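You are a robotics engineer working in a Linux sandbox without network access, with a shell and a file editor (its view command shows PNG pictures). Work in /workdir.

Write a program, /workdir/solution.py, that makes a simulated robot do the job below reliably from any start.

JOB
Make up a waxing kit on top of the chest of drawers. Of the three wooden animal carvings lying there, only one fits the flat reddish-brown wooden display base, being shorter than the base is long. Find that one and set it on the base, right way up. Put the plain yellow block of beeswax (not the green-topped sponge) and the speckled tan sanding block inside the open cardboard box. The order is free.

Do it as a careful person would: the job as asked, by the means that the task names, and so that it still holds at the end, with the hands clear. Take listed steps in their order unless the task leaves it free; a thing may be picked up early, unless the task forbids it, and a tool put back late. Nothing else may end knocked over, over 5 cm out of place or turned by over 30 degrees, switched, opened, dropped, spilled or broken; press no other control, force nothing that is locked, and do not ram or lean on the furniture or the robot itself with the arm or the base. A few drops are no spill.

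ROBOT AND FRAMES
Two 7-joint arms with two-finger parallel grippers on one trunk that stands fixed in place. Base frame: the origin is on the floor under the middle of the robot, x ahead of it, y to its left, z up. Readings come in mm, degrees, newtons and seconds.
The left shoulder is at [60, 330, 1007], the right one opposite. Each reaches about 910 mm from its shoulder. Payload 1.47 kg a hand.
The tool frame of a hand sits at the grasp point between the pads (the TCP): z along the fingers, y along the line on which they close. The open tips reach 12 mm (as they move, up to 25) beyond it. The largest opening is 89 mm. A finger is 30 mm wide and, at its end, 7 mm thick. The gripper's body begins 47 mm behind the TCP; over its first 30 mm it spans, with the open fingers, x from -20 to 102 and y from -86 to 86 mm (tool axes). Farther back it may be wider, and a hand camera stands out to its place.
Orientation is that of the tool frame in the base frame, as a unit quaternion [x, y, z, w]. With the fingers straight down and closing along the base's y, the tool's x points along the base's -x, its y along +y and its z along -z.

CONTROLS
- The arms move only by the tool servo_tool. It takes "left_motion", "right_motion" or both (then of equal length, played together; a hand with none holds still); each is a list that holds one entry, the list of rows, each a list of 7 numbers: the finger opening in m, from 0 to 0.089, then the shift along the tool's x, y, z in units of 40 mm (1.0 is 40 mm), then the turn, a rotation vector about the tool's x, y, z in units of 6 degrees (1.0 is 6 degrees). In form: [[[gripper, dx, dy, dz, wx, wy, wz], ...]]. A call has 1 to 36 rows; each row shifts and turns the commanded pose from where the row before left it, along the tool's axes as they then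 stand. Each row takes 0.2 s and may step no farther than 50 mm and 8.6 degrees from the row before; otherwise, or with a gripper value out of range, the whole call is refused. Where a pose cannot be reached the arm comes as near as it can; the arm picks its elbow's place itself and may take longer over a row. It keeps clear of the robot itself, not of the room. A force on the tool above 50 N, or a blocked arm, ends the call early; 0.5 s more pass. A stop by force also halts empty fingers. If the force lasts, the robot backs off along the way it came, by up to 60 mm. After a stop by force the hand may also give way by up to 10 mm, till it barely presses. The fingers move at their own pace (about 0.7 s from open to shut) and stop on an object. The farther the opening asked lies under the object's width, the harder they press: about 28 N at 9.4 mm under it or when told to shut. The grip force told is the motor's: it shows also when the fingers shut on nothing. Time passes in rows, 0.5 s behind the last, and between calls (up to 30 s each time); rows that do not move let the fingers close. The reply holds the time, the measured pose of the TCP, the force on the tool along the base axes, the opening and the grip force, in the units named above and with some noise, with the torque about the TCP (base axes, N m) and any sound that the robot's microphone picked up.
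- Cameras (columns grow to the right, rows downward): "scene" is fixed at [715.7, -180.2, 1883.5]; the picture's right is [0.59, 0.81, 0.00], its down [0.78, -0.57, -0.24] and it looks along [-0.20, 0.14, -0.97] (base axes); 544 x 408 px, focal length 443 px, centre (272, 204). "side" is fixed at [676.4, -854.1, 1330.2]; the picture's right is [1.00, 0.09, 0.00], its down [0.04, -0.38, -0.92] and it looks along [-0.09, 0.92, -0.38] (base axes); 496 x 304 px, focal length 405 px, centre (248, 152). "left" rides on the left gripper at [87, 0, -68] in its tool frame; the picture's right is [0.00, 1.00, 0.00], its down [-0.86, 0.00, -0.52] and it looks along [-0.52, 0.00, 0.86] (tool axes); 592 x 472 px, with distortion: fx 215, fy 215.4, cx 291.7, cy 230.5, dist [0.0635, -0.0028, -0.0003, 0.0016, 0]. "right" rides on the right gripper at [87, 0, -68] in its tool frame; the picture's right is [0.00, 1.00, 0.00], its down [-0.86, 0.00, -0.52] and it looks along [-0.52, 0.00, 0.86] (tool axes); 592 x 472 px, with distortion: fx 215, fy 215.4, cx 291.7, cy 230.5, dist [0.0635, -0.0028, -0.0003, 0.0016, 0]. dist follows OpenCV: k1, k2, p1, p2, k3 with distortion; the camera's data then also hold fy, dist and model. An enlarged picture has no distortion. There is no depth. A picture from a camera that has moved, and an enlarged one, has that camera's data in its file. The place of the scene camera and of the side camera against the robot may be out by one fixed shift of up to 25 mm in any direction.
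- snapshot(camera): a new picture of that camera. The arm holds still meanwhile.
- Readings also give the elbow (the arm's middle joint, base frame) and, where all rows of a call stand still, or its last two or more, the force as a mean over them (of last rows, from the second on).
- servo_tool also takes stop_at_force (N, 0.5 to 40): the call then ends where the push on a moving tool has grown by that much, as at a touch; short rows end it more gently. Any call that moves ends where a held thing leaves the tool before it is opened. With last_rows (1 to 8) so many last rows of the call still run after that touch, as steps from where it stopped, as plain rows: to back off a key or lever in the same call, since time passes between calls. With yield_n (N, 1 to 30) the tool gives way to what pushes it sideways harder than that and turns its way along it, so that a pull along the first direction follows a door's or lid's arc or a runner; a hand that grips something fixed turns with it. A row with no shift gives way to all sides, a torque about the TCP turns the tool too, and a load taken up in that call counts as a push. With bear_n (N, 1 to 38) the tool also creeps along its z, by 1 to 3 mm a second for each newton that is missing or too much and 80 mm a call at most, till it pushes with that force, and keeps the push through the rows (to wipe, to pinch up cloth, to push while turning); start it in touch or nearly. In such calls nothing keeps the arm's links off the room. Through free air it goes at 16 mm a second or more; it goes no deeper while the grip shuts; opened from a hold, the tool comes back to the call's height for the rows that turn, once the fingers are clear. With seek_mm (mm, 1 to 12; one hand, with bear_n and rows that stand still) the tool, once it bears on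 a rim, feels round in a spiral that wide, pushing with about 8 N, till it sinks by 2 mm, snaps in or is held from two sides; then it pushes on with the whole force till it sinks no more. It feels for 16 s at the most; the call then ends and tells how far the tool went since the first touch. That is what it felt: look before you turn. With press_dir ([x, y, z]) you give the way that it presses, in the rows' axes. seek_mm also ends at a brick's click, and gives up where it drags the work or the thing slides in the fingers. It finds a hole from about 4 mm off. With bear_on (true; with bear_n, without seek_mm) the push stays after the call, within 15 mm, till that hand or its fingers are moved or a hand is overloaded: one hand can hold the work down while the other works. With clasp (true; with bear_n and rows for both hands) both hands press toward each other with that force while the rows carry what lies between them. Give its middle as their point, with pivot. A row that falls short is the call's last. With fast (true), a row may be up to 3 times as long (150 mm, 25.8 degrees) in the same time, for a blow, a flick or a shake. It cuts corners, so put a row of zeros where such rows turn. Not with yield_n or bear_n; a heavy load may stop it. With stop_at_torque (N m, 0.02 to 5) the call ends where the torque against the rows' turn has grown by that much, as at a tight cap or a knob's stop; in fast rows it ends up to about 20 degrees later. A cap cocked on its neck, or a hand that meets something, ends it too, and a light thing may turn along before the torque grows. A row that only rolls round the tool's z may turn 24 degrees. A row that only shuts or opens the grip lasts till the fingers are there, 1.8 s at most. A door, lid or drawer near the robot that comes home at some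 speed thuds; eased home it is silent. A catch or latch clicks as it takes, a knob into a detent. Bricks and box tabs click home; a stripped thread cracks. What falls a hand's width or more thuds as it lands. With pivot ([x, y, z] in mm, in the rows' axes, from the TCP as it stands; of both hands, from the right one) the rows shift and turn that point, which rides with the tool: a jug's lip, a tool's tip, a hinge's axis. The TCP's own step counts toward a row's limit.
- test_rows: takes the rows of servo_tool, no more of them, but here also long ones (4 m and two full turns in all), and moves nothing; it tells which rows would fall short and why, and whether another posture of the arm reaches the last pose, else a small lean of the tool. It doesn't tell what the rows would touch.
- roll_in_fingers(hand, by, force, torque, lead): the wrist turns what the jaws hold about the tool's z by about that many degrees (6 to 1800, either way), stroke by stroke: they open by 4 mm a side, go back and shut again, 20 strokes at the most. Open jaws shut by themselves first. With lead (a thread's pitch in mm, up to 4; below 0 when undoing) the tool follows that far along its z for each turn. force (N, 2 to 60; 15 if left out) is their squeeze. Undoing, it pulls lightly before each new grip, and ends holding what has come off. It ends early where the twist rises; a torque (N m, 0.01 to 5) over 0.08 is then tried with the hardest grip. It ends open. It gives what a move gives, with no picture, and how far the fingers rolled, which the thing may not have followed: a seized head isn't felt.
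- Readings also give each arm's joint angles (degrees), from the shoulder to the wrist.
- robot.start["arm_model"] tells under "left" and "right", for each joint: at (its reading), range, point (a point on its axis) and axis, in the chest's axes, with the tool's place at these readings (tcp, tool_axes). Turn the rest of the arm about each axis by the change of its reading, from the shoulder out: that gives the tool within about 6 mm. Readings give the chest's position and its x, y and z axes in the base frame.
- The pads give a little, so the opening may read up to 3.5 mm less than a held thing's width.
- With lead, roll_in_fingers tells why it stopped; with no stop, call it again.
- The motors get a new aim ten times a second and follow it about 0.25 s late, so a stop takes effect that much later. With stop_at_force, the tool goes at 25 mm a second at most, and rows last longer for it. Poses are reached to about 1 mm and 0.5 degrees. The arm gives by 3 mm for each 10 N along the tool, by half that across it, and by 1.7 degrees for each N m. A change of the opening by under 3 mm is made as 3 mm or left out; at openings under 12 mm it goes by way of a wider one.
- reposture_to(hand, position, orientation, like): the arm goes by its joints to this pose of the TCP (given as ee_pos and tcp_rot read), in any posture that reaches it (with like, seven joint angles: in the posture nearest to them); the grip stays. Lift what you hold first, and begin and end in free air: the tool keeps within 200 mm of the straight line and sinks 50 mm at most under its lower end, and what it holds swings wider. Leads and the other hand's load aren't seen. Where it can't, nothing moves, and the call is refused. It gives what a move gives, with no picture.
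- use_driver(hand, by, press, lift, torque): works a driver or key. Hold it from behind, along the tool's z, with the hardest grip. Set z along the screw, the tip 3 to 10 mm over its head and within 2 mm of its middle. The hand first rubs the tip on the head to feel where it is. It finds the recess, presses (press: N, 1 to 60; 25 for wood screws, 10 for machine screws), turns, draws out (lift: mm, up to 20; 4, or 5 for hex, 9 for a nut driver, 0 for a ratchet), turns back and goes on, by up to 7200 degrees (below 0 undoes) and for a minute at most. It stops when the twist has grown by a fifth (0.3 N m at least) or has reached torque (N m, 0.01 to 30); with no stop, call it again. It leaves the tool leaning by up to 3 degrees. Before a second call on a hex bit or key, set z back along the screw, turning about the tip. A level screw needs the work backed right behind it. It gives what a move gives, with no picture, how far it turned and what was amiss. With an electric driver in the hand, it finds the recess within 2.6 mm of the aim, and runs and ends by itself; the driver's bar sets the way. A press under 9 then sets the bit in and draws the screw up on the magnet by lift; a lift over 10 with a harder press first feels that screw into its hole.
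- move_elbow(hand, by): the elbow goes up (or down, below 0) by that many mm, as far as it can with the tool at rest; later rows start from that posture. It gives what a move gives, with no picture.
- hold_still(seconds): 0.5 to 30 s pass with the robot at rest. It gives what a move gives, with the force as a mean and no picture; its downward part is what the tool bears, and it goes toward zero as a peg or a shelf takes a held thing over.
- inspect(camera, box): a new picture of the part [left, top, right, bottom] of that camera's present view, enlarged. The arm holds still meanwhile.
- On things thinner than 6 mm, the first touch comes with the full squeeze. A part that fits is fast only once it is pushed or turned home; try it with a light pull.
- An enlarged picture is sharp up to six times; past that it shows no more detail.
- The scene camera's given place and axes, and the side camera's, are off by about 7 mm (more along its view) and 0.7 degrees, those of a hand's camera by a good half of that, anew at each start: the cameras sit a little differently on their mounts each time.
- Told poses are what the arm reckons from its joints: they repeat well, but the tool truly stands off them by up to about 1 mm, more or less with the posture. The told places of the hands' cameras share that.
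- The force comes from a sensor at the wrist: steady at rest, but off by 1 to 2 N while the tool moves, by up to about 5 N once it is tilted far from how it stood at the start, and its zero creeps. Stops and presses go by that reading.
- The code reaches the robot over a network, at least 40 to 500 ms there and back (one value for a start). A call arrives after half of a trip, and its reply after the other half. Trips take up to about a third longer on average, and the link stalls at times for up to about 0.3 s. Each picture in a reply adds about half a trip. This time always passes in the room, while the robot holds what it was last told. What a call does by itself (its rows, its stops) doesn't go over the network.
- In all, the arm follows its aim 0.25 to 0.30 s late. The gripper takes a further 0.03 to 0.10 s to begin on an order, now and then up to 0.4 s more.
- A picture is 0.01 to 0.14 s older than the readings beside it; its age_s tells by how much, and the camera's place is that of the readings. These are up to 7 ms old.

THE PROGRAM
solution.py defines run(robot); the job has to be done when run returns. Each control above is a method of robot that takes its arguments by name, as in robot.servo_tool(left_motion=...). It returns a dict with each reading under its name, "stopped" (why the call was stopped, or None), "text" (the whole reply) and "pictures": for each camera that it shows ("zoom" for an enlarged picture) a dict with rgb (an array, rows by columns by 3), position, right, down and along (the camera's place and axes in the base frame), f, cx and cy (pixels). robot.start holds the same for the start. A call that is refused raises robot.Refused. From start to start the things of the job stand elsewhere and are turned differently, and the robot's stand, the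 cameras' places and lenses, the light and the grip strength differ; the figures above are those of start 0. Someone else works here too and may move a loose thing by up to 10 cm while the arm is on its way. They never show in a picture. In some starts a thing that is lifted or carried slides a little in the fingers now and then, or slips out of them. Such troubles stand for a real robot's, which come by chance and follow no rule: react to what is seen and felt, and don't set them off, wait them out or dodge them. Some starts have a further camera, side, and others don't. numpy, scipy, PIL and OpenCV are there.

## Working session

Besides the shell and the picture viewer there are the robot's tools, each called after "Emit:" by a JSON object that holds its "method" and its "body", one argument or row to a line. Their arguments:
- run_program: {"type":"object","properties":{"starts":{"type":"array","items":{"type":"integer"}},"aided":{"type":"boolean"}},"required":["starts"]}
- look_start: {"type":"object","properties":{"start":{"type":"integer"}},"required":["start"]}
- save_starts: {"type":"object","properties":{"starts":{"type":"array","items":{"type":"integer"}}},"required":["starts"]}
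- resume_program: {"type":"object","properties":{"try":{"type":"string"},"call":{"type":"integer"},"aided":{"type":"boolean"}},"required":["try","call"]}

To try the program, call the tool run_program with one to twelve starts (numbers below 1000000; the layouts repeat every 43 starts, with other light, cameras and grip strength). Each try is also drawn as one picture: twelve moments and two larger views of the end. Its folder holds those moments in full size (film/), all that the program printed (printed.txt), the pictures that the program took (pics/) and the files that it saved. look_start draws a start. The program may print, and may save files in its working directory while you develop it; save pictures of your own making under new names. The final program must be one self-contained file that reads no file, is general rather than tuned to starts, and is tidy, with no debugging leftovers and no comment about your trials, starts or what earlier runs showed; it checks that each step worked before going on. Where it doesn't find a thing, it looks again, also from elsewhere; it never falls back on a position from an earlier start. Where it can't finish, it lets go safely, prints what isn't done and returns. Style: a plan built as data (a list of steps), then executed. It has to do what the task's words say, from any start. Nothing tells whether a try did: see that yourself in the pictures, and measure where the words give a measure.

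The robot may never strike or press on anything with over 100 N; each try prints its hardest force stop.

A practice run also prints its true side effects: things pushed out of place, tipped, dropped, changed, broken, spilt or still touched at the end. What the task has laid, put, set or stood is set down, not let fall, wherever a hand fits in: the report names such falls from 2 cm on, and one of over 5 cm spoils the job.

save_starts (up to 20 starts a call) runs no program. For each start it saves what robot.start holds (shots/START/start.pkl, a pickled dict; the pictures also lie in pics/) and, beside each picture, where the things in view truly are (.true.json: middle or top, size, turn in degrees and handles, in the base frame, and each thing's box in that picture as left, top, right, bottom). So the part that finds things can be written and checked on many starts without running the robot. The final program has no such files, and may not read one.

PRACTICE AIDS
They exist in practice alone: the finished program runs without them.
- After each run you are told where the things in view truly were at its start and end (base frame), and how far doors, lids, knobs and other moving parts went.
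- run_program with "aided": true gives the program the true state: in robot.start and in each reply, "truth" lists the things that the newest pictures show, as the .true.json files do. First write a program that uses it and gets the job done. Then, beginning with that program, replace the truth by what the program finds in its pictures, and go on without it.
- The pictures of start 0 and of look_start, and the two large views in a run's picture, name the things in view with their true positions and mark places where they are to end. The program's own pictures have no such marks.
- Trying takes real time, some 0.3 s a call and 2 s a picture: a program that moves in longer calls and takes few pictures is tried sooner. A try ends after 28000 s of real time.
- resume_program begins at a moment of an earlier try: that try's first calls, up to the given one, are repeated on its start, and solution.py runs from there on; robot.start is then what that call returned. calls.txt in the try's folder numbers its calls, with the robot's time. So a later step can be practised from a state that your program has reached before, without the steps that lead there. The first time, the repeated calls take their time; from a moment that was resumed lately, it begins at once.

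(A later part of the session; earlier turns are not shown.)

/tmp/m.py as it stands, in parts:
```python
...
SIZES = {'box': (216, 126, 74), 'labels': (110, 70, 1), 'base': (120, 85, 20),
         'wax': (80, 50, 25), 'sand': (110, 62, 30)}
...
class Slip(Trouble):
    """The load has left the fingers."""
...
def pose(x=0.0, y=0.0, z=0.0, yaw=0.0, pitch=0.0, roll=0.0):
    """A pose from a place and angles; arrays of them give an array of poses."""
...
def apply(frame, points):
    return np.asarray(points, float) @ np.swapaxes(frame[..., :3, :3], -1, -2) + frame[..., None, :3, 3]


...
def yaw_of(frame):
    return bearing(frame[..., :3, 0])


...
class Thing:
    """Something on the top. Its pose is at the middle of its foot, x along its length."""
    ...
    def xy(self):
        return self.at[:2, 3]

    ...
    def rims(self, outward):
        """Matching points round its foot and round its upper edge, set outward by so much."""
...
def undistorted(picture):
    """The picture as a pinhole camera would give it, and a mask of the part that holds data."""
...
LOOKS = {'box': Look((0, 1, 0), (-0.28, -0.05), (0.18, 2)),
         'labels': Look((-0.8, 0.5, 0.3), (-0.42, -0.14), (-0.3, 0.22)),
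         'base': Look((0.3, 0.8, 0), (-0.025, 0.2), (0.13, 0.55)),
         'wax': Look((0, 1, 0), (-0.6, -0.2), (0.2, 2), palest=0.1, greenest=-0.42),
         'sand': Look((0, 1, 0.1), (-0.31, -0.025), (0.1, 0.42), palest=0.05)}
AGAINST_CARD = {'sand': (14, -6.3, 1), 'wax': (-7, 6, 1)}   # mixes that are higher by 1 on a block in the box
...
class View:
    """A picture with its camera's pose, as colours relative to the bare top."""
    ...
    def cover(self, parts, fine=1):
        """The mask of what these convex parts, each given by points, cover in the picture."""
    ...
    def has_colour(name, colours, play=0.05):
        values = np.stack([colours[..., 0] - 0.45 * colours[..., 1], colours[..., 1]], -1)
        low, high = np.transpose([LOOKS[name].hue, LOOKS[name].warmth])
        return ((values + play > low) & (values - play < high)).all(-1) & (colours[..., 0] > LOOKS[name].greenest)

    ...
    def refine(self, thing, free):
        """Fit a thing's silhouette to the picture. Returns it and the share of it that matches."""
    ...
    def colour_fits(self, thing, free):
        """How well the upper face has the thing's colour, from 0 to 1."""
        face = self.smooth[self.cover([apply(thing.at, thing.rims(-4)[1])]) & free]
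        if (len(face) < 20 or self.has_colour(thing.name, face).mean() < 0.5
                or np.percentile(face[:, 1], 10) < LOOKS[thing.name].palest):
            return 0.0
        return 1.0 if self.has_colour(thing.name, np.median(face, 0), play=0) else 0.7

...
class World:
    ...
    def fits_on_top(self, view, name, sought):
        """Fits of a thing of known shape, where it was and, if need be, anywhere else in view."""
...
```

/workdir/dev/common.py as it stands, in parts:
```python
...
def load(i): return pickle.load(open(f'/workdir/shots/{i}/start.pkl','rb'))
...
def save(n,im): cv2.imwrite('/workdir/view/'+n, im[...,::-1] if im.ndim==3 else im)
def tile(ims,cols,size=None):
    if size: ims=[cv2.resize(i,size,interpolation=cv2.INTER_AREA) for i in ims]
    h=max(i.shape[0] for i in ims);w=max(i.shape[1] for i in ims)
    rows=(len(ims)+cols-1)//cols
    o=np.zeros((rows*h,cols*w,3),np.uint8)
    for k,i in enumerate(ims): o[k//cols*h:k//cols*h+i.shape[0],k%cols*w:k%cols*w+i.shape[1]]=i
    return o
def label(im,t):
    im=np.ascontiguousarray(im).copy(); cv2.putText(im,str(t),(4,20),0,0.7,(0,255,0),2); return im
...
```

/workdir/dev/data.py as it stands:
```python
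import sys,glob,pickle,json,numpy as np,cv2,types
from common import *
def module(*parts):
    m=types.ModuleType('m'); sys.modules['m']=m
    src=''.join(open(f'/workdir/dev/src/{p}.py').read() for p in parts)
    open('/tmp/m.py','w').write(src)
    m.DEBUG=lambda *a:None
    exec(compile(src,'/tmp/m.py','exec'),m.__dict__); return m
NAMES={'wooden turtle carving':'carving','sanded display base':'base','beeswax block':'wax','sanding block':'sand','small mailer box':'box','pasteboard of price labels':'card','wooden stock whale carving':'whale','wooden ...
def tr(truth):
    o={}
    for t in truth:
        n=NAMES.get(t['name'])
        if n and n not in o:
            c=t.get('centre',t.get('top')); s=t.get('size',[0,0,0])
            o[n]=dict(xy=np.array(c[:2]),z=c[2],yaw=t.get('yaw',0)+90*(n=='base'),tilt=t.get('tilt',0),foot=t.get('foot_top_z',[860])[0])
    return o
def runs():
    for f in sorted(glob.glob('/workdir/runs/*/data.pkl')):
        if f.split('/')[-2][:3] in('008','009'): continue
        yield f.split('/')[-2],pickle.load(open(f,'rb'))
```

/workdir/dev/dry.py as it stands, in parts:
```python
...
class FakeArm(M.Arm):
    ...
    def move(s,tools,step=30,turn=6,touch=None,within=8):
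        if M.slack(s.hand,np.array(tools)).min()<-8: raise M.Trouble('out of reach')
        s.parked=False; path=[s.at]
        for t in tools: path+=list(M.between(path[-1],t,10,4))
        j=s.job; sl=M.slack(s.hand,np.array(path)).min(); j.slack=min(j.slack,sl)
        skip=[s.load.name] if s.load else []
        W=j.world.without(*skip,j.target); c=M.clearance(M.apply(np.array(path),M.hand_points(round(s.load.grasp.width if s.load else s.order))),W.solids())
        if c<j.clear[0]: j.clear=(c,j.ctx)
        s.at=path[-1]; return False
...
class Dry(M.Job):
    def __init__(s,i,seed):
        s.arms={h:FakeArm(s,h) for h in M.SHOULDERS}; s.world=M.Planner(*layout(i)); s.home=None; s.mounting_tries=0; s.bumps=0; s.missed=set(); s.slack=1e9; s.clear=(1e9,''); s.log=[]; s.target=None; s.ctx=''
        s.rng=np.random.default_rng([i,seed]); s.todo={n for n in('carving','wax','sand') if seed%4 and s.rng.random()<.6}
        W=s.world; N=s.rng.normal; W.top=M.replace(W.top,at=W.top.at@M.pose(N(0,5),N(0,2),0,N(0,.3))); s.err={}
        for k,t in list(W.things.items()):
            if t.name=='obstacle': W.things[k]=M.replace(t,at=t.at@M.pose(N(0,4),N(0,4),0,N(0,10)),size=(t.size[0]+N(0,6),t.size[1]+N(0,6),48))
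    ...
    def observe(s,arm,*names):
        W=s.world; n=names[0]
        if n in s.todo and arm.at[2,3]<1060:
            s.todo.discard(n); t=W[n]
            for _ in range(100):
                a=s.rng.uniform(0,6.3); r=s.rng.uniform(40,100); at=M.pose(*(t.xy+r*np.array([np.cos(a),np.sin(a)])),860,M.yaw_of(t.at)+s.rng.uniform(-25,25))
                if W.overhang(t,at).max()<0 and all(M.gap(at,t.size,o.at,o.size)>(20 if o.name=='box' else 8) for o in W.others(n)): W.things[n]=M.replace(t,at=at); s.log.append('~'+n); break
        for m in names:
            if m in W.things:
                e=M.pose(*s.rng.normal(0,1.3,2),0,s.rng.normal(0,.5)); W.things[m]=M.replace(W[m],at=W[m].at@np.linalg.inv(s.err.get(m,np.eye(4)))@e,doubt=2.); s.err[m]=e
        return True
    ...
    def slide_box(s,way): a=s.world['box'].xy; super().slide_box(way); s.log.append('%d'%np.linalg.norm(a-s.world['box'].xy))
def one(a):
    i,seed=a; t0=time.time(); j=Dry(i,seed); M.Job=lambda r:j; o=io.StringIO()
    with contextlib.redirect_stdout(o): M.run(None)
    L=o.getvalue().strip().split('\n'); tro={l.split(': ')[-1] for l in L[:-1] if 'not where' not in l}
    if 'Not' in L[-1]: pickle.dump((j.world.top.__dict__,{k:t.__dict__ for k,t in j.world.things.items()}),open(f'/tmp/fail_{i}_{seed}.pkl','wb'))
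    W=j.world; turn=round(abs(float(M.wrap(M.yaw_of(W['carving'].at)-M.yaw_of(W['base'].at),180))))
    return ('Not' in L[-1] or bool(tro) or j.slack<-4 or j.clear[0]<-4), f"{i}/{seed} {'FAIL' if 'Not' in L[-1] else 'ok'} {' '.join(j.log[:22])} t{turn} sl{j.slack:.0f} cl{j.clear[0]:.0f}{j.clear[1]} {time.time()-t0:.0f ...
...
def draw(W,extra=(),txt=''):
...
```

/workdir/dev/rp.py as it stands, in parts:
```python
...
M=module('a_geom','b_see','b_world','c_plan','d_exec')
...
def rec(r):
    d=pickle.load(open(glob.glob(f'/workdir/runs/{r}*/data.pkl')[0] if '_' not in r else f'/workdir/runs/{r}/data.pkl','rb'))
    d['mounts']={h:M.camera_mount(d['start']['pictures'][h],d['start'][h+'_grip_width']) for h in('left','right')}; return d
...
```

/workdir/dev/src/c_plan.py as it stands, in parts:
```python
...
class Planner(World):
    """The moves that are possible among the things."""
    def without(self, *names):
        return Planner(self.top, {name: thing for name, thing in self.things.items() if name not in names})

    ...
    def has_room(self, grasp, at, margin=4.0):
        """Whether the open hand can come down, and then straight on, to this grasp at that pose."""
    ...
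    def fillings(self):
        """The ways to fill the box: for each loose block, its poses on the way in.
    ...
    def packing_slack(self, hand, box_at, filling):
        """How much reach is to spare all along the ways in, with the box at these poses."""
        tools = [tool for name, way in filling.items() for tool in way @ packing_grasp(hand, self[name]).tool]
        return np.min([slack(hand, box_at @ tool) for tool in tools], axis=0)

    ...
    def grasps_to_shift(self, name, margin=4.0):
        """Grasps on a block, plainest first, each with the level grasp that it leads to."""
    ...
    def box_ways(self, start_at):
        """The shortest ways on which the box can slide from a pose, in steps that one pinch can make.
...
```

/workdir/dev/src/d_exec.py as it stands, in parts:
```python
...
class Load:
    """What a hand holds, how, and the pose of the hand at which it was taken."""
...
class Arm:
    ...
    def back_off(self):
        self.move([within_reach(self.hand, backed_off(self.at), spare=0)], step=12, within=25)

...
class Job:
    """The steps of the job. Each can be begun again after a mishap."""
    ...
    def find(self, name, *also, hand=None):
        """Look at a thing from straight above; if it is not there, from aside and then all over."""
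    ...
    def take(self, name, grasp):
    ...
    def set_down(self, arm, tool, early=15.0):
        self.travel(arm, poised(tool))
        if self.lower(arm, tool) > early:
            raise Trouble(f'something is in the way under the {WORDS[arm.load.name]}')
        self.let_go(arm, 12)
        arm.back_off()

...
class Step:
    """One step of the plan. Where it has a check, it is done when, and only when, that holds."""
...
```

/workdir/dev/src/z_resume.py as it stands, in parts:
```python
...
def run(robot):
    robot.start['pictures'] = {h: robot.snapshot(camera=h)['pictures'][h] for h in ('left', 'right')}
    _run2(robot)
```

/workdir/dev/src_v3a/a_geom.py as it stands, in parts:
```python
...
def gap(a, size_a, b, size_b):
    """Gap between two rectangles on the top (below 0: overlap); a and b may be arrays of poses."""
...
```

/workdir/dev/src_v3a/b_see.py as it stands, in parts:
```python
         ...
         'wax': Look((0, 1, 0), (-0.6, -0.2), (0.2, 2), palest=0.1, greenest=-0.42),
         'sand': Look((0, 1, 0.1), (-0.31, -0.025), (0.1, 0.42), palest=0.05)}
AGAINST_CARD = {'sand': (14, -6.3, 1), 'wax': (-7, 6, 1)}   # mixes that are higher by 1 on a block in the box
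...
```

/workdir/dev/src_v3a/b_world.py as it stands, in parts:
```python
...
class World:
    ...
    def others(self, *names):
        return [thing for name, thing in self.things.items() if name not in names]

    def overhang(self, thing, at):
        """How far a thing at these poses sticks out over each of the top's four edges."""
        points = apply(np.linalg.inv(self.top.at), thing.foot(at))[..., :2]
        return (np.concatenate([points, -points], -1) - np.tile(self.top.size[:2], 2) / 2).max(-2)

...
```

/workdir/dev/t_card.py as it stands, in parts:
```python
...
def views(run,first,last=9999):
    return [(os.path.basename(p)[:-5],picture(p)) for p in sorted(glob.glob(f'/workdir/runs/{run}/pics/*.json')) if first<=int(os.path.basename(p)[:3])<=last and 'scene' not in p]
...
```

```bash
cd /workdir/runs/032_start6241; paste <(grep snapshot calls.txt | cut -d' ' -f1 | head -60) <(ls pics | grep png | tail -n +5 | head -60) | tr '\t\n' ' ;'; cd /workdir/dev; cat > /tmp/v1.py <<'E'
import sys; sys.path.insert(0,'/workdir/dev')
from t_card import *
ims=[]
for n,p in views('032_start6241',170,254):
    ims.append(label(M.undistorted(p)[0].astype(np.uint8),n))
save('g.png',tile(ims,5,(355,283)))
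E
python /tmp/v1.py
```

```text
4 005_scene.png;7 008_right.png;11 013_left.png;15 018_right.png;19 023_left.png;22 027_left.png;25 031_left.png;35 045_left.png;38 048_left.png;41 053_left.png;50 065_left.png;53 069_left.png;56 072_left.png;59 076_left.png;65 084_left.png;75 096_left.png;79 101_right.png;82 104_right.png;85 108_right.png;88 111_right.png;101 127_right.png;104 131_right.png;113 141_right.png;116 145_right.png;120 149_left.png;125 155_right.png;138 170_right.png;141 173_right.png;151 185_right.png;154 188_right.png;164 199_right.png;168 204_left.png;171 207_left.png;174 210_left.png;177 214_left.png;187 225_right.png;191 229_left.png;194 232_left.png;197 236_left.png;207 247_right.png;211 251_left.png;214 254_left.png;217 257_left.png;227 268_right.png;231 273_left.png;234 276_left.png;237 279_left.png;247 290_right.png;251 294_left.png;254 297_left.png;257 301_left.png;267 311_right.png;271 316_left.png;274 319_left.png;277 322_left.png;287 333_right.png;291 337_left.png;294 340_left.png;297 343_left.png;307 354_right.png;
```

View /workdir/view/g.png

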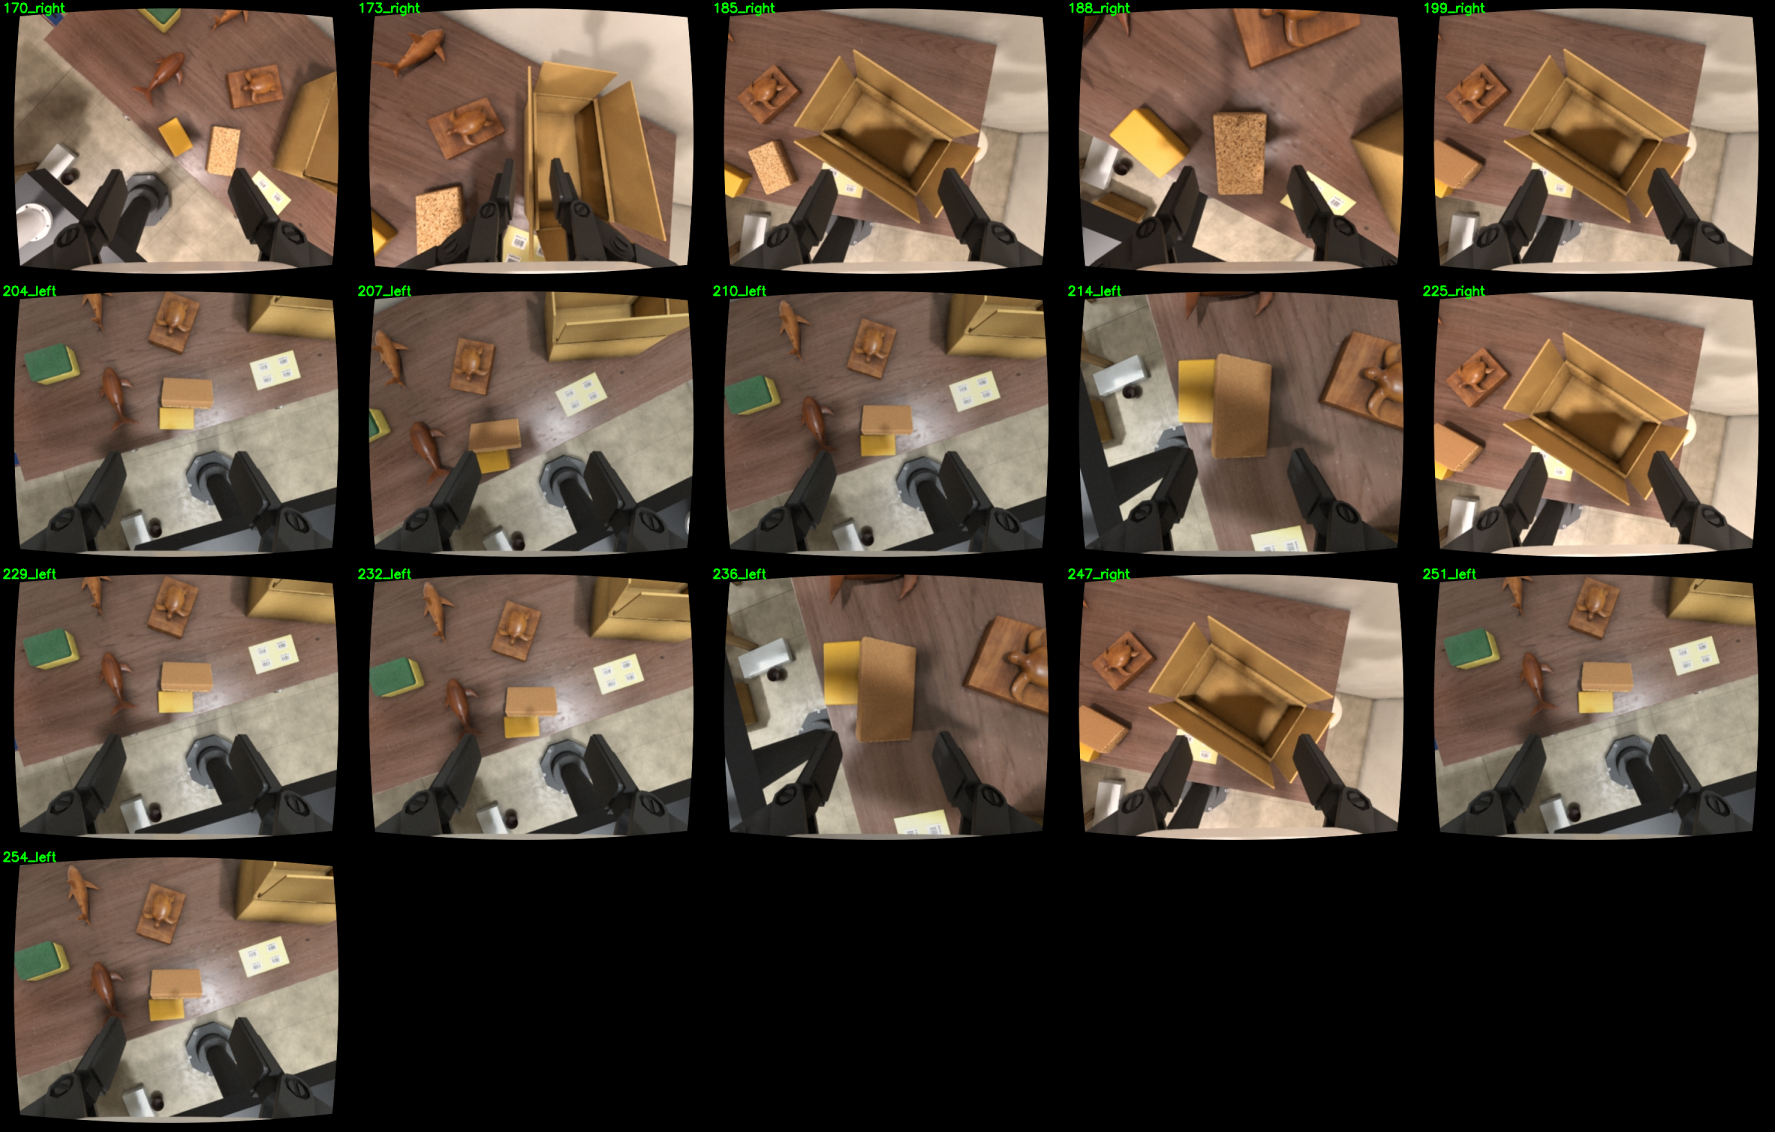

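```bash
cd /workdir/dev; cat > /tmp/v2.py <<'E'
import sys; sys.path.insert(0,'/workdir/dev')
from t_card import *
V=dict(views('032_start6241',170,700))
def patch(n,x,y,r=6):
    v=M.View(V[n]); c=np.median(v.smooth[y-r:y+r,x-r:x+r].reshape(-1,3),0); return c
k=592/355
for n,what,x,y in(('185_right','speck',62,165),('185_right','floor',205,150),('185_right','floor lit',175,115),('199_right','plain',38,163),('199_right','floor',205,150),('199_right','floor lit',175,115),('188_right','speck',175,150),('204_left','plain',187,107),('214_left','plain',178,125),('236_left','plain',178,125),('301_left','plain',178,125)):
    c=patch(n,int(x*k),int(y*k)); print(n,what,c.round(2),'hue %.2f'%(c[0]-.45*c[1]),M.View.has_colour('sand',c,0),'mix %.2f'%(c@M.AGAINST_CARD['sand']), 'base',M.View.has_colour('base',c,0))
print(M.LOOKS['sand'])
W=M.Planner(M.Thing('top',M.pose(790,84,860,90),(1006,503,0)))
for n in V:
    if 'left' in n and int(n[:3])>200:
        v=M.View(V[n]); s=M.Thing('sand',M.pose(635,150,860,110),M.SIZES['sand'])
        fits=W.fits_on_top(v,'sand',True); f=max(fits,key=lambda f:f[1]) if fits else None
        if f: W.things['sand']=f[0]
        face=v.smooth[v.cover([M.apply(W['sand'].at,W['sand'].rims(-4)[1])])&v.seen]; c=np.median(face,0)
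        print(n,round(v.camera[2,3]),f and (f[0].xy.round(),round(M.yaw_of(f[0].at)),f[0].size,round(f[1],2)),c.round(2),'hue %.2f'%(c[0]-.45*c[1]), 'refine %.2f'%v.refine(W['sand'],v.seen)[1], 'col',v.colour_fits(W['sand'],v.seen))
E
python /tmp/v2.py | cut -c1-170
```

```text
185_right speck [-0.04  0.18  0.71] hue -0.12 True mix -0.97 base False
185_right floor [-0.01  0.31  0.25] hue -0.16 True mix -1.93 base False
185_right floor lit [-0.01  0.32  0.25] hue -0.15 True mix -1.92 base False
199_right plain [0.05 0.25 0.42] hue -0.06 True mix -0.42 base False
199_right floor [-0.02  0.31  0.3 ] hue -0.16 True mix -2.00 base False
199_right floor lit [-0.01  0.32  0.24] hue -0.16 True mix -1.95 base False
188_right speck [0.01 0.23 0.28] hue -0.10 True mix -1.05 base False
204_left plain [0.04 0.24 0.44] hue -0.06 True mix -0.46 base False
214_left plain [ 0.11  0.33 -0.14] hue -0.04 True mix -0.67 base False
236_left plain [ 0.12  0.33 -0.13] hue -0.03 True mix -0.61 base False
301_left plain [ 0.12  0.34 -0.16] hue -0.03 True mix -0.60 base False
Look(edge=(0, 1, 0.1), hue=(-0.31, -0.025), warmth=(0.1, 0.42), palest=0.05, greenest=-inf)Traceback (most recent call last):
  File "/tmp/v2.py", line 16, in <module>
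    face=v.smooth[v.cover([M.apply(W['sand'].at,W['sand'].rims(-4)[1])])&v.seen]; c=np.median(face,0)
                                   ~^^^^^^^^
  File "/tmp/m.py", line 655, in __getitem__
    raise Trouble(f'the {WORDS[name]} was not found')
m.Trouble: the sanding block was not found
```

```bash
cd /workdir/dev; sed -i "s/'sand': Look((0, 1, 0.1), (-0.31, -0.025), (0.1, 0.42), palest=0.05)/'sand': Look((0, 1, 0.1), (-0.31, 0.02), (0.1, 0.45), palest=0.05)/" src/b_see.py; grep -n "'sand': Look" src/b_see.py; cat t_all.py; tail -15 /tmp/t_all2.txt
cat > src/z_stage.py <<'E'

def prop_up(job):
    world = job.world
    job.find('wax'); job.find('sand')
    wax = world['wax']; around = world.without('sand', 'wax')
    for grasp, level in world.grasps_to_shift('sand'):
        for side, end in product((1, -1), (0, 180)):
            spot = wax.at @ pose(12, side * 38, 25, end)
            if around.has_room(level, spot, 8) and all(gap(spot, world['sand'].size, o.at, o.size) > 15 for o in around.others('labels')) and world.overhang(world['sand'], spot).max() < -15:
                arm = job.take('sand', grasp); arm.back_off()
                arm.load = Load('sand', level, spot @ level.tool)
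                job.set_down(arm, spot @ level.tool)
                print('staged'); return
    print('could not stage')
_plan = make_plan
def make_plan(job):
    plan = _plan(job)
    return plan[:2] + [Step('stage', partial(prop_up, job))] + plan[3:]
ROUNDS = 1
E
cd src; cat a_geom.py b_see.py b_world.py c_plan.py d_exec.py z_log.py z_stage.py > /workdir/solution.py; python -m py_compile /workdir/solution.py
```

```text
100:         'sand': Look((0, 1, 0.1), (-0.31, 0.02), (0.1, 0.45), palest=0.05)}
from rp import *
import multiprocessing as mp, os
NAMES = {'wooden turtle carving': 'carving', 'sanded display base': 'base', 'beeswax block': 'wax', 'sanding block': 'sand', 'small mailer box': 'box'}
def one(r):
    d=rec(r); out=[]; n=0
    for i,e in enumerate(d['data']):
        if 'before' not in e or not e['sought']: continue
        e,W,v=state(d,i); vs=[v]
        if not e['before']: vs=[state(d,k)[2] for k in range(i+1)]
        seen=W.take_in(vs,e['sought'],e['load'] and e['load'][0]); n+=1
        T={NAMES[t['name']]:t for t in e['truth'] or () if t['name'] in NAMES}
        for m in set(e['sought'])|(seen&set(T)):
            if m not in seen: out.append(f'{r}:{i} {m} unseen' + (' (moved %.0f)'%np.linalg.norm(W[m].xy-T[m].get('centre',T[m].get('top'))[:2]) if m in T and m in W.things else ' (no truth)'))
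            elif m in T:
                dd=np.linalg.norm(W[m].xy-T[m].get('centre',T[m].get('top'))[:2]); a=M.wrap(M.yaw_of(W[m].at)-T[m]['yaw']-90*(m=='base'),180)
                if dd>9 or abs(a)>10 and len(vs)==1: out.append(f'{r}:{i} {m} off {dd:.0f} {a:.0f}')
    return n,out
rs=sorted(os.path.basename(os.path.dirname(p)) for p in glob.glob('/workdir/runs/0*/data.pkl') if p.split('/')[3]>=sys.argv[1])
N=0
with mp.Pool(2) as p:
    for n,o in p.imap(one,rs):
        N+=n
        for l in o: print(l,flush=True)
print(N,'views')
019_start29:7 sand unseen (no truth)
020_start34:7 carving off 6 18
020_start36:5 carving unseen (moved 70)
021_start42:2 sand unseen (no truth)
021_start42:2 wax unseen (no truth)
021_start42:3 sand unseen (no truth)
021_start42:3 wax unseen (no truth)
021_start42:6 sand unseen (no truth)
021_start42:6 wax unseen (no truth)
021_start42:7 sand unseen (no truth)
021_start42:7 wax unseen (no truth)
023_start1187:46 carving off 9 54
023_start217:51 sand unseen (moved 1)
1717 views
done
```

Emit:
{"method": "run_program", "body": {
  "starts": [6241,3,12],
  "aided": true
}}

```text
start 6241: the program ran to its end; ended at 464 s after 236 calls; force stops 0; side effects: none; picture: runs/035_start6241/film.png
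truly, at the start (base frame, mm): wooden turtle carving middle [596.0, 137.0, 872.0], turned -127.0 degrees; sanded display base middle [812.0, 108.0, 870.0], turned 53.0 degrees; beeswax block middle [832.0, -294.0, 872.0], turned -81.0 degrees; small mailer box top [827.0, -81.0, 863.0], turned -157.0 degrees; sanding block middle [719.0, -286.0, 875.0], turned 32.0 degrees
truly, at the end (base frame, mm): wooden turtle carving middle [806.0, 114.0, 892.0], turned -34.0 degrees; sanded display base middle [812.0, 108.0, 870.0], turned 53.0 degrees; beeswax block middle [832.0, -294.0, 872.0], turned -81.0 degrees; small mailer box top [827.0, -81.0, 863.0], turned -157.0 degrees; sanding block middle [719.0, -286.0, 875.0], turned 32.0 degrees
truly, parts that move: small mailer box second short flap turns from 0 (shut) to 110 (open) degrees: 102 at the start, 102 to 102 on the way, 102 at the end; small mailer box front long flap turns from 0 (shut) to 110 (open) degrees: 104 at the start, 104 to 104 on the way, 104 at the end; small mailer box back long flap turns from 0 (shut) to 110 (open) degrees: 100 at the start, 100 to 100 on the way, 100 at the end; small mailer box first short flap turns from 0 (shut) to 110 (open) degrees: 98 at the start, 98 to 98 on the way, 98 at the end; top chest drawer slides from 0 (shut) to 393 (open) mm: 0 at the start, 0 to 0 on the way, 0 at the end
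could not stage
Trying to put the sanding block in the box: no hand can take the sanding block and reach into the box with it.
Trying to put the sanding block in the box: no hand can take the sanding block and reach into the box with it.
Trying to put the sanding block in the box: no hand can take the sanding block and reach into the box with it.
Trying to put the sanding block in the box: no hand can take the sanding block and reach into the box with it.
Trying to put the sanding block in the box: no hand can take the sanding block and reach into the box with it.
Trying to put the sanding block in the box: no hand can take the sanding block and reach into the box with it.
Trying to put the sanding block in the box: no hand can take the sanding block and reach into the box with it.
Trying to put the sanding block in the box: no hand can take the sanding block and reach into the box with it.
Trying to put the sanding block in the box: no hand can take the sanding block and reach into the box with it.
Trying to put the sanding block in the box: no hand can take the sanding block and reach into the box with it.
Trying to put the beeswax in the box: no hand can take the beeswax and reach into the box with it.
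Trying to put the beeswax in the box: no hand can take the beeswax and reach into the box with it.
Trying to put the beeswax in the box: no hand can take the beeswax and reach into the box with it.
Trying to put the beeswax in the box: no hand can take the beeswax and reach into the box with it.
Trying to put the beeswax in the box: no hand can take the beeswax and reach into the box with it.
Trying to put the beeswax in the box: no hand can take the beeswax and reach into the box with it.
Trying to put the beeswax in the box: no hand can take the beeswax and reach into the box with it.
Trying to put the beeswax in the box: no hand can take the beeswax and reach into the box with it.
Trying to put the beeswax in the box: no hand can take the beeswax and reach into the box with it.
Trying to put the beeswax in the box: no hand can take the beeswax and reach into the box with it.
Not done: put the sanding block in the box; put the beeswax in the box.

start 3: the program ran to its end; ended at 385 s after 195 calls; force stops 0; side effects: none; picture: runs/035_start3/film.png
truly, at the start (base frame, mm): wooden turtle carving middle [594.0, 294.0, 872.0], turned -2.0 degrees; sanded display base middle [812.0, 266.0, 870.0], turned -95.0 degrees; beeswax block middle [639.0, -86.0, 872.0], turned 100.0 degrees; small mailer box top [872.0, -59.0, 863.0], turned 171.0 degrees; sanding block middle [586.0, -302.0, 875.0], turned 29.0 degrees; turtle price label middle [572.0, 53.0, 861.0], turned -90.0 degrees; dolphin price label middle [572.0, 3.0, 861.0], turned -90.0 degrees; pasteboard of price labels middle [588.0, 28.0, 861.0], turned 0.0 degrees; whale price label middle [604.0, 53.0, 861.0], turned -90.0 degrees; shark price label middle [604.0,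 3.0, 861.0], turned -90.0 degrees
truly, at the end (base frame, mm): wooden turtle carving middle [811.0, 267.0, 892.0], turned -5.0 degrees; sanded display base middle [812.0, 266.0, 870.0], turned -95.0 degrees; beeswax block middle [926.0, -74.0, 876.0], turned -57.0 degrees; small mailer box top [868.0, -61.0, 863.0], turned 170.0 degrees; sanding block middle [829.0, -52.0, 879.0], turned -50.0 degrees
truly, parts that move: small mailer box second short flap turns from 0 (shut) to 110 (open) degrees: 102 at the start, 102 to 102.2 on the way, 102.2 at the end; small mailer box front long flap turns from 0 (shut) to 110 (open) degrees: 104 at the start, 104 to 104.2 on the way, 104.2 at the end; small mailer box back long flap turns from 0 (shut) to 110 (open) degrees: 100 at the start, 100 to 101.3 on the way, 100.7 at the end; small mailer box first short flap turns from 0 (shut) to 110 (open) degrees: 97.2 at the start, 89.3 to 97.2 on the way, 90.4 at the end; top chest drawer slides from 0 (shut) to 393 (open) mm: 0 at the start, 0 to 0 on the way, 0 at the end; second chest drawer slides from 0 (shut) to 393 (open) mm: 0 at the start, 0 to 0 on the way, 0 at the end
staged
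Trying to put the sanding block in the box: the fingers closed to 42 mm on the beeswax.
Trying to put the sanding block in the box: the beeswax is not where it was.
Trying to put the beeswax in the box: the right arm fell short by 8 mm and 2 degrees.
The waxing kit is made up.

start 12: the program ran to its end; ended at 428 s after 228 calls; force stops 0; side effects: none; picture: runs/035_start12/film.png
truly, at the start (base frame, mm): wooden turtle carving middle [566.0, 101.0, 872.0], turned 65.0 degrees; sanded display base middle [782.0, 115.0, 870.0], turned 69.0 degrees; beeswax block middle [629.0, -246.0, 872.0], turned 4.0 degrees; small mailer box top [858.0, -165.0, 863.0], turned -179.0 degrees; sanding block middle [800.0, -376.0, 875.0], turned -28.0 degrees; turtle price label middle [572.0, -111.0, 861.0], turned -90.0 degrees; dolphin price label middle [572.0, -161.0, 861.0], turned -90.0 degrees; whale price label middle [604.0, -111.0, 861.0], turned -90.0 degrees; wooden stock whale carving middle [630.0, 254.0, 879.0], turned 0.0 degrees; pasteboard of price labels middle [588.0, -136.0, 861.0], turned 0.0 degrees
truly, at the end (base frame, mm): wooden turtle carving middle [781.0, 118.0, 892.0], turned -21.0 degrees; sanded display base middle [782.0, 115.0, 870.0], turned 69.0 degrees; beeswax block middle [915.0, -160.0, 876.0], turned 48.0 degrees; small mailer box top [857.0, -165.0, 863.0], turned -179.0 degrees; sanding block middle [816.0, -163.0, 879.0], turned -139.0 degrees
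truly, parts that move: small mailer box second short flap turns from 0 (shut) to 110 (open) degrees: 102 at the start, 102 to 102.1 on the way, 102.1 at the end; small mailer box front long flap turns from 0 (shut) to 110 (open) degrees: 104 at the start, 103.9 to 105.9 on the way, 105.9 at the end; small mailer box back long flap turns from 0 (shut) to 110 (open) degrees: 100 at the start, 100 to 101.4 on the way, 101.2 at the end; small mailer box first short flap turns from 0 (shut) to 110 (open) degrees: 98 at the start, 98 to 100.1 on the way, 100.1 at the end; top chest drawer slides from 0 (shut) to 393 (open) mm: 0 at the start, 0 to 0 on the way, 0 at the end; second chest drawer slides from 0 (shut) to 393 (open) mm: 0 at the start, 0 to 0 on the way, 0 at the end
staged
Trying to put the beeswax in the box: the beeswax slipped out of the fingers.
Trying to put the beeswax in the box: the beeswax slipped out of the fingers.
The waxing kit is made up.
```

```bash
cd /workdir/dev; cat > /tmp/t_c.py <<'E'
import sys; sys.path.insert(0,'/workdir/dev')
from rp import *
import dry
d=rec('035_start6241'); e=d['data'][-5]
W=M.Planner(M.Thing(**e['top']),{k:M.Thing(**v) for k,v in e['before'].items()})
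pickle.dump((e['top'],e['before']),open('/tmp/fail_6241.pkl','wb'))
for k,t in W.things.items(): print(k,t.xy.round(),round(M.yaw_of(t.at)),np.round(t.size))
print(W.top.xy,W.top.size)
for n in M.BLOCKS: print(n,len(list(W.grasps_to_shift(n))),len(list(W.without('box').grasps_to_shift(n))),len(list(W.without('wax' if n=='sand' else 'sand').grasps_to_shift(n))))
for sh in((),('sand',),('wax',),('sand','wax')):
    poses,cost,way_to=W.without(*sh).box_ways(W['box'].at); nodes=np.flatnonzero(np.isfinite(cost))
    print(sh,len(nodes),[int((np.max([W.packing_slack(h,poses[nodes],f) for f in W.fillings()],0)>20).sum()) for h in M.SHOULDERS])
save('g.png',dry.draw(W))
E
python /tmp/t_c.py
```

```text
box [826. -80.] 23 [216 126  74]
labels [637. -98.] 90 [110  70   1]
sand [ 717. -286.] 31 [110  62  30]
base [814. 109.] 143 [120  85  20]
wax [ 832. -293.] 99 [80 50 25]
carving [595. 135.] -128 [79. 79. 24.]
0 [685. 288.] 9 [149.  84.  48.]
1 [801. 415.] 90 [106.  83.  48.]
2 [921. 276.] 157 [143.  71.  48.]
[795.76074219  84.28985596] (1003.2525634765625, 505.5932922363281, 0)
sand 152 152 152
wax 100 112 104
() 1086 [0, 0]
('sand',) 1220 [0, 50]
('wax',) 1640 [0, 0]
('sand', 'wax') 3789 [0, 485]
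```

View /workdir/view/g.png

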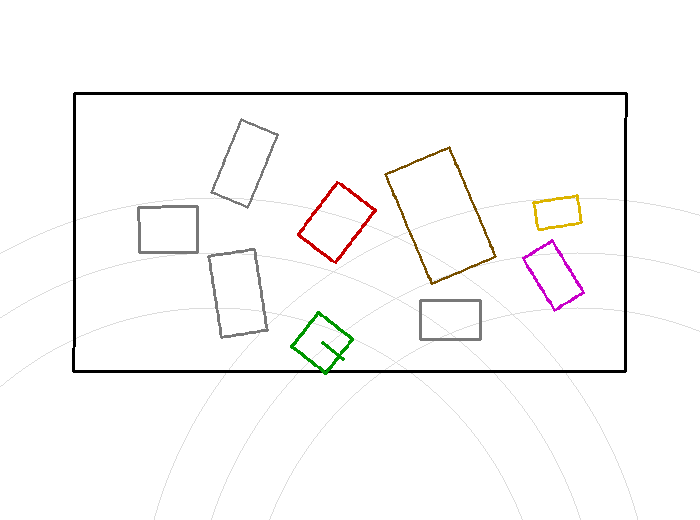

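```bash
cd /workdir/dev; python - <<'E'
s=open('dry.py').read()
s=s.replace('''        skip=[s.load.name] if s.load else []
''','''        if s.load and s.load.name!='box' and not s.load.lost and j.slips.get(s.load.name,0)>0 and not touch and j.rng.random()<.45:
            n=s.load.name; j.slips[n]-=1; W=j.world; s.at=path[j.rng.integers(len(path))]; lies=s.at@np.linalg.inv(s.load.grasp.tool); t=W[n]
            for k in range(400):
                at=M.pose(*(lies[:2,3]+j.rng.normal(0,8+(lies[2,3]-860)/8+k/4,2)),860,M.yaw_of(lies)+j.rng.normal(0,20))
                if W.overhang(t,at).max()<10 and all(M.gap(at,t.size,o.at,o.size)>1 for o in W.others(n,'labels')): break
            j.landed[n]=M.replace(t,at=at); j.log.append('!'+n); s.load.lost=True; s.width=0; raise M.Slip('slipped')
        skip=[s.load.name] if s.load else []
''')
s=s.replace("s.err={}\n","s.err={}; s.landed={}; s.slips={n:int(s.rng.integers(0,3))*(seed>=100) for n in('carving','wax','sand')}\n")
s=s.replace('''        W=s.world; n=names[0]
''','''        W=s.world; n=names[0]
        for m in list(s.landed): W.things[m]=s.landed.pop(m); s.err.pop(m,None)
''')
s=s.replace("if 'not where' not in l}","if 'not where' not in l and 'slipped' not in l}")
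open('dry.py','w').write(s)
E
timeout 570 python dry.py "range(43)" "[100,104,108]" q | cut -c1-260
```

```text
0/100 ok carving:l !carving carving:l !carving carving:l shift wax:r !wax shift wax:r !wax shift wax:r box:r 151 sand:r !sand wax:r box:r 148 t0 sl15 cl0wax 65s {'no hand can take the sanding block and reach into the box with it.'}
17/100 ok carving:l !carving carving:l box:r 173 sand:r !sand sand:r !sand shift wax:r !wax shift wax:r wax:r box:r 175 shift sand:r box:r 157 sand:r t11 sl16 cl-1sand 318s {'no hand can take the sanding block and reach into the box with it.'}
18/100 FAIL carving:l !carving carving:l !carving shift sand:r !sand shift sand:r !sand shift sand:r shift wax:r box:r 120 sand:r wax:r box:r 119 t40 sl17 cl-1sand 11s {'there is no room for the hand to move the carving.'}
25/104 FAIL carving:l !carving carving:l !carving shift sand:r !sand shift sand:r box:l 130 sand:r wax:r !wax wax:r box:l 126 t12 sl16 cl-1sand 6s {'there is no room for the hand to move the carving.'}
```

```bash
cd /workdir/dev; nproc; rm -f /tmp/fail_*_1??.pkl; python - <<'E'
s=open('dry.py').read()
s=s.replace("def one(a):","""_recover=M.Job.recover
def one(a):""")
s=s.replace("""    with contextlib.redirect_stdout(o): M.run(None)
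""","""    M.TRIES=10; stuck=[]
    def recover(bumped):
        l=o.getvalue().strip().split('\\n')[-1]
        if ('no room' in l or 'no hand' in l or 'no flap' in l):
            if not stuck: pickle.dump((j.world.top.__dict__,{k:t.__dict__ for k,t in j.world.things.items()}),open(f'/tmp/stuck_{i}_{seed}.pkl','wb'))
            stuck.append(l)
        _recover(j,bumped)
    j.recover=recover
    def carry_out(job,step):
        n=len(stuck)
        for _ in range(10):
            if step.check and step.check() or len(stuck)>n+2: return
            try:
                step.act()
                if not step.check: return
            except M.Trouble as t: print(f'Trying to {step.words}: {t}.'); job.recover(False)
    M.carry_out=carry_out
    with contextlib.redirect_stdout(o): M.run(None)
""")
open('dry.py','w').write(s)
E
nohup python dry.py "range(43)" "[100,101,102,104,105,106]" q > /tmp/dry_slip.txt 2>&1 &
sleep 575; cut -c1-260 /tmp/dry_slip.txt
```

```text
2
0/100 ok carving:l !carving carving:l !carving carving:l shift wax:r !wax shift wax:r !wax shift wax:r box:r 151 sand:r !sand wax:r box:r 153 t1 sl15 cl0wax 28s {'no hand can take the sanding block and reach into the box with it.'}
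17/100 ok carving:l !carving carving:l box:r 173 sand:r !sand sand:r !sand shift wax:r !wax wax:r box:r 176 shift sand:r box:r 197 sand:r box:r 198 t11 sl16 cl0wax 119s {'no hand can take the sanding block and reach into the box with it.'}
18/100 FAIL carving:l !carving carving:l !carving shift sand:r shift wax:r !wax shift wax:r !wax shift wax:r box:r 119 sand:r !sand sand:r !sand sand:r wax:r t40 sl9 cl-1sand 10s {'there is no room for the hand to move the carving.'}
6/101 FAIL carving:l shift ~sand shift sand:r shift ~wax shift wax:r box:r 122 sand:r !sand wax:r box:r 126 t0 sl14 cl0carving 32s {'no hand can take the sanding block and reach into the box with it.'}
10/101 ok ~carving carving:l shift ~sand shift sand:r !sand shift sand:r !sand shift sand:r shift wax:r !wax shift wax:r box:l 341 sand:r wax:r box:l t12 sl15 cl-1wax 17s {'no hand can take the sanding block and reach into the box with it.'}
22/101 FAIL ~carving carving:l !carving shift ~sand shift sand:r !sand box:r 82 sand:r !sand sand:r ~wax wax:r !wax wax:r !wax wax:r box:r 85 t6 sl6 cl-1sand 8s {'there is no room for the hand to move the carving.'}
23/101 ok ~carving carving:l box:r 63 sand:r !sand shift wax:r !wax box:r 24 shift sand:r box:r 36 sand:r wax:r !wax box:r 78 t12 sl15 cl-1sand 87s {'no hand can take the beeswax and reach into the box with it.'}
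42/101 ok carving:l shift ~wax shift wax:r !wax shift wax:r box:r 72 ~sand shift sand:r !sand shift sand:r sand:r !sand sand:r wax:r !wax box:r t0 sl3 cl-1sand 42s {'no hand can take the beeswax and reach into the box with it.'}
1/102 FAIL ~carving carving:l shift ~sand box:r 83 wax:r !wax wax:r box:r 84 t1 sl0 cl0carving 49s {'no hand can take the sanding block and reach into the box with it.'}
```

```bash
cd /workdir/dev; sleep 540; cut -c1-260 /tmp/dry_slip.txt | tail -n +10; cat > /tmp/t_d.py <<'E'
import sys; sys.path.insert(0,'/workdir/dev')
from dry import *
ims=[]
for f in sorted(glob.glob('/tmp/stuck_*.pkl')):
    top,th=pickle.load(open(f,'rb')); W=M.Planner(M.Thing(**top),{k:M.Thing(**v) for k,v in th.items()})
    ims.append(draw(W,txt=f[11:-4])[60:420,40:660]); ims[-1]=label(ims[-1],f[11:-4])
save('g.png',tile(ims[:20],4,(465,270)))
E
python /tmp/t_d.py
```

```text
4/102 ok ~carving carving:l !carving carving:l !carving carving:l box:r 56 sand:r !sand shift ~wax shift wax:l !wax shift wax:r !wax box:r 330 sand:r !sand t13 sl1 cl-1wax 105s {'no hand can take the sanding block and reach into the box with it.'}
5/102 ok carving:l shift wax:r box:r 148 sand:r !sand wax:r !wax wax:r box:r 141 t0 sl17 cl0carving 31s {'no hand can take the sanding block and reach into the box with it.'}
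25/104 FAIL carving:l !carving carving:l !carving shift sand:r box:l 141 sand:r !sand shift sand:r sand:r wax:r !wax wax:r !wax wax:r box:l 141 t12 sl16 cl-1sand 5s {'there is no room for the hand to move the carving.'}
2/105 FAIL ~carving carving:l !carving shift ~sand shift ~wax shift wax:r box:r 105 sand:r !sand sand:r !sand shift sand:r sand:r wax:r box:r 103 t1 sl15 cl-1sand 10s {'there is no room for the hand to move the carving.'}
11/105 FAIL ~carving carving:l !carving carving:l !carving shift ~sand box:r 61 sand:r !sand sand:r !sand sand:r ~wax wax:r !wax wax:r !wax wax:r box:r 57 t0 sl14 cl-1sand 6s {'there is no room for the hand to move the carving.'}
15/106 ok carving:l shift ~wax box:r 129 ~sand sand:r !sand wax:r !wax wax:r !wax shift wax:r wax:r box:r 131 t1 sl18 cl0carving 42s {'no hand can take the sanding block and reach into the box with it.'}
17/106 ok ~carving carving:l !carving carving:l box:r 173 ~sand sand:r ~wax wax:r !wax box:r 167 t12 sl13 cl-1sand 34s {'no hand can take the beeswax and reach into the box with it.'}
```

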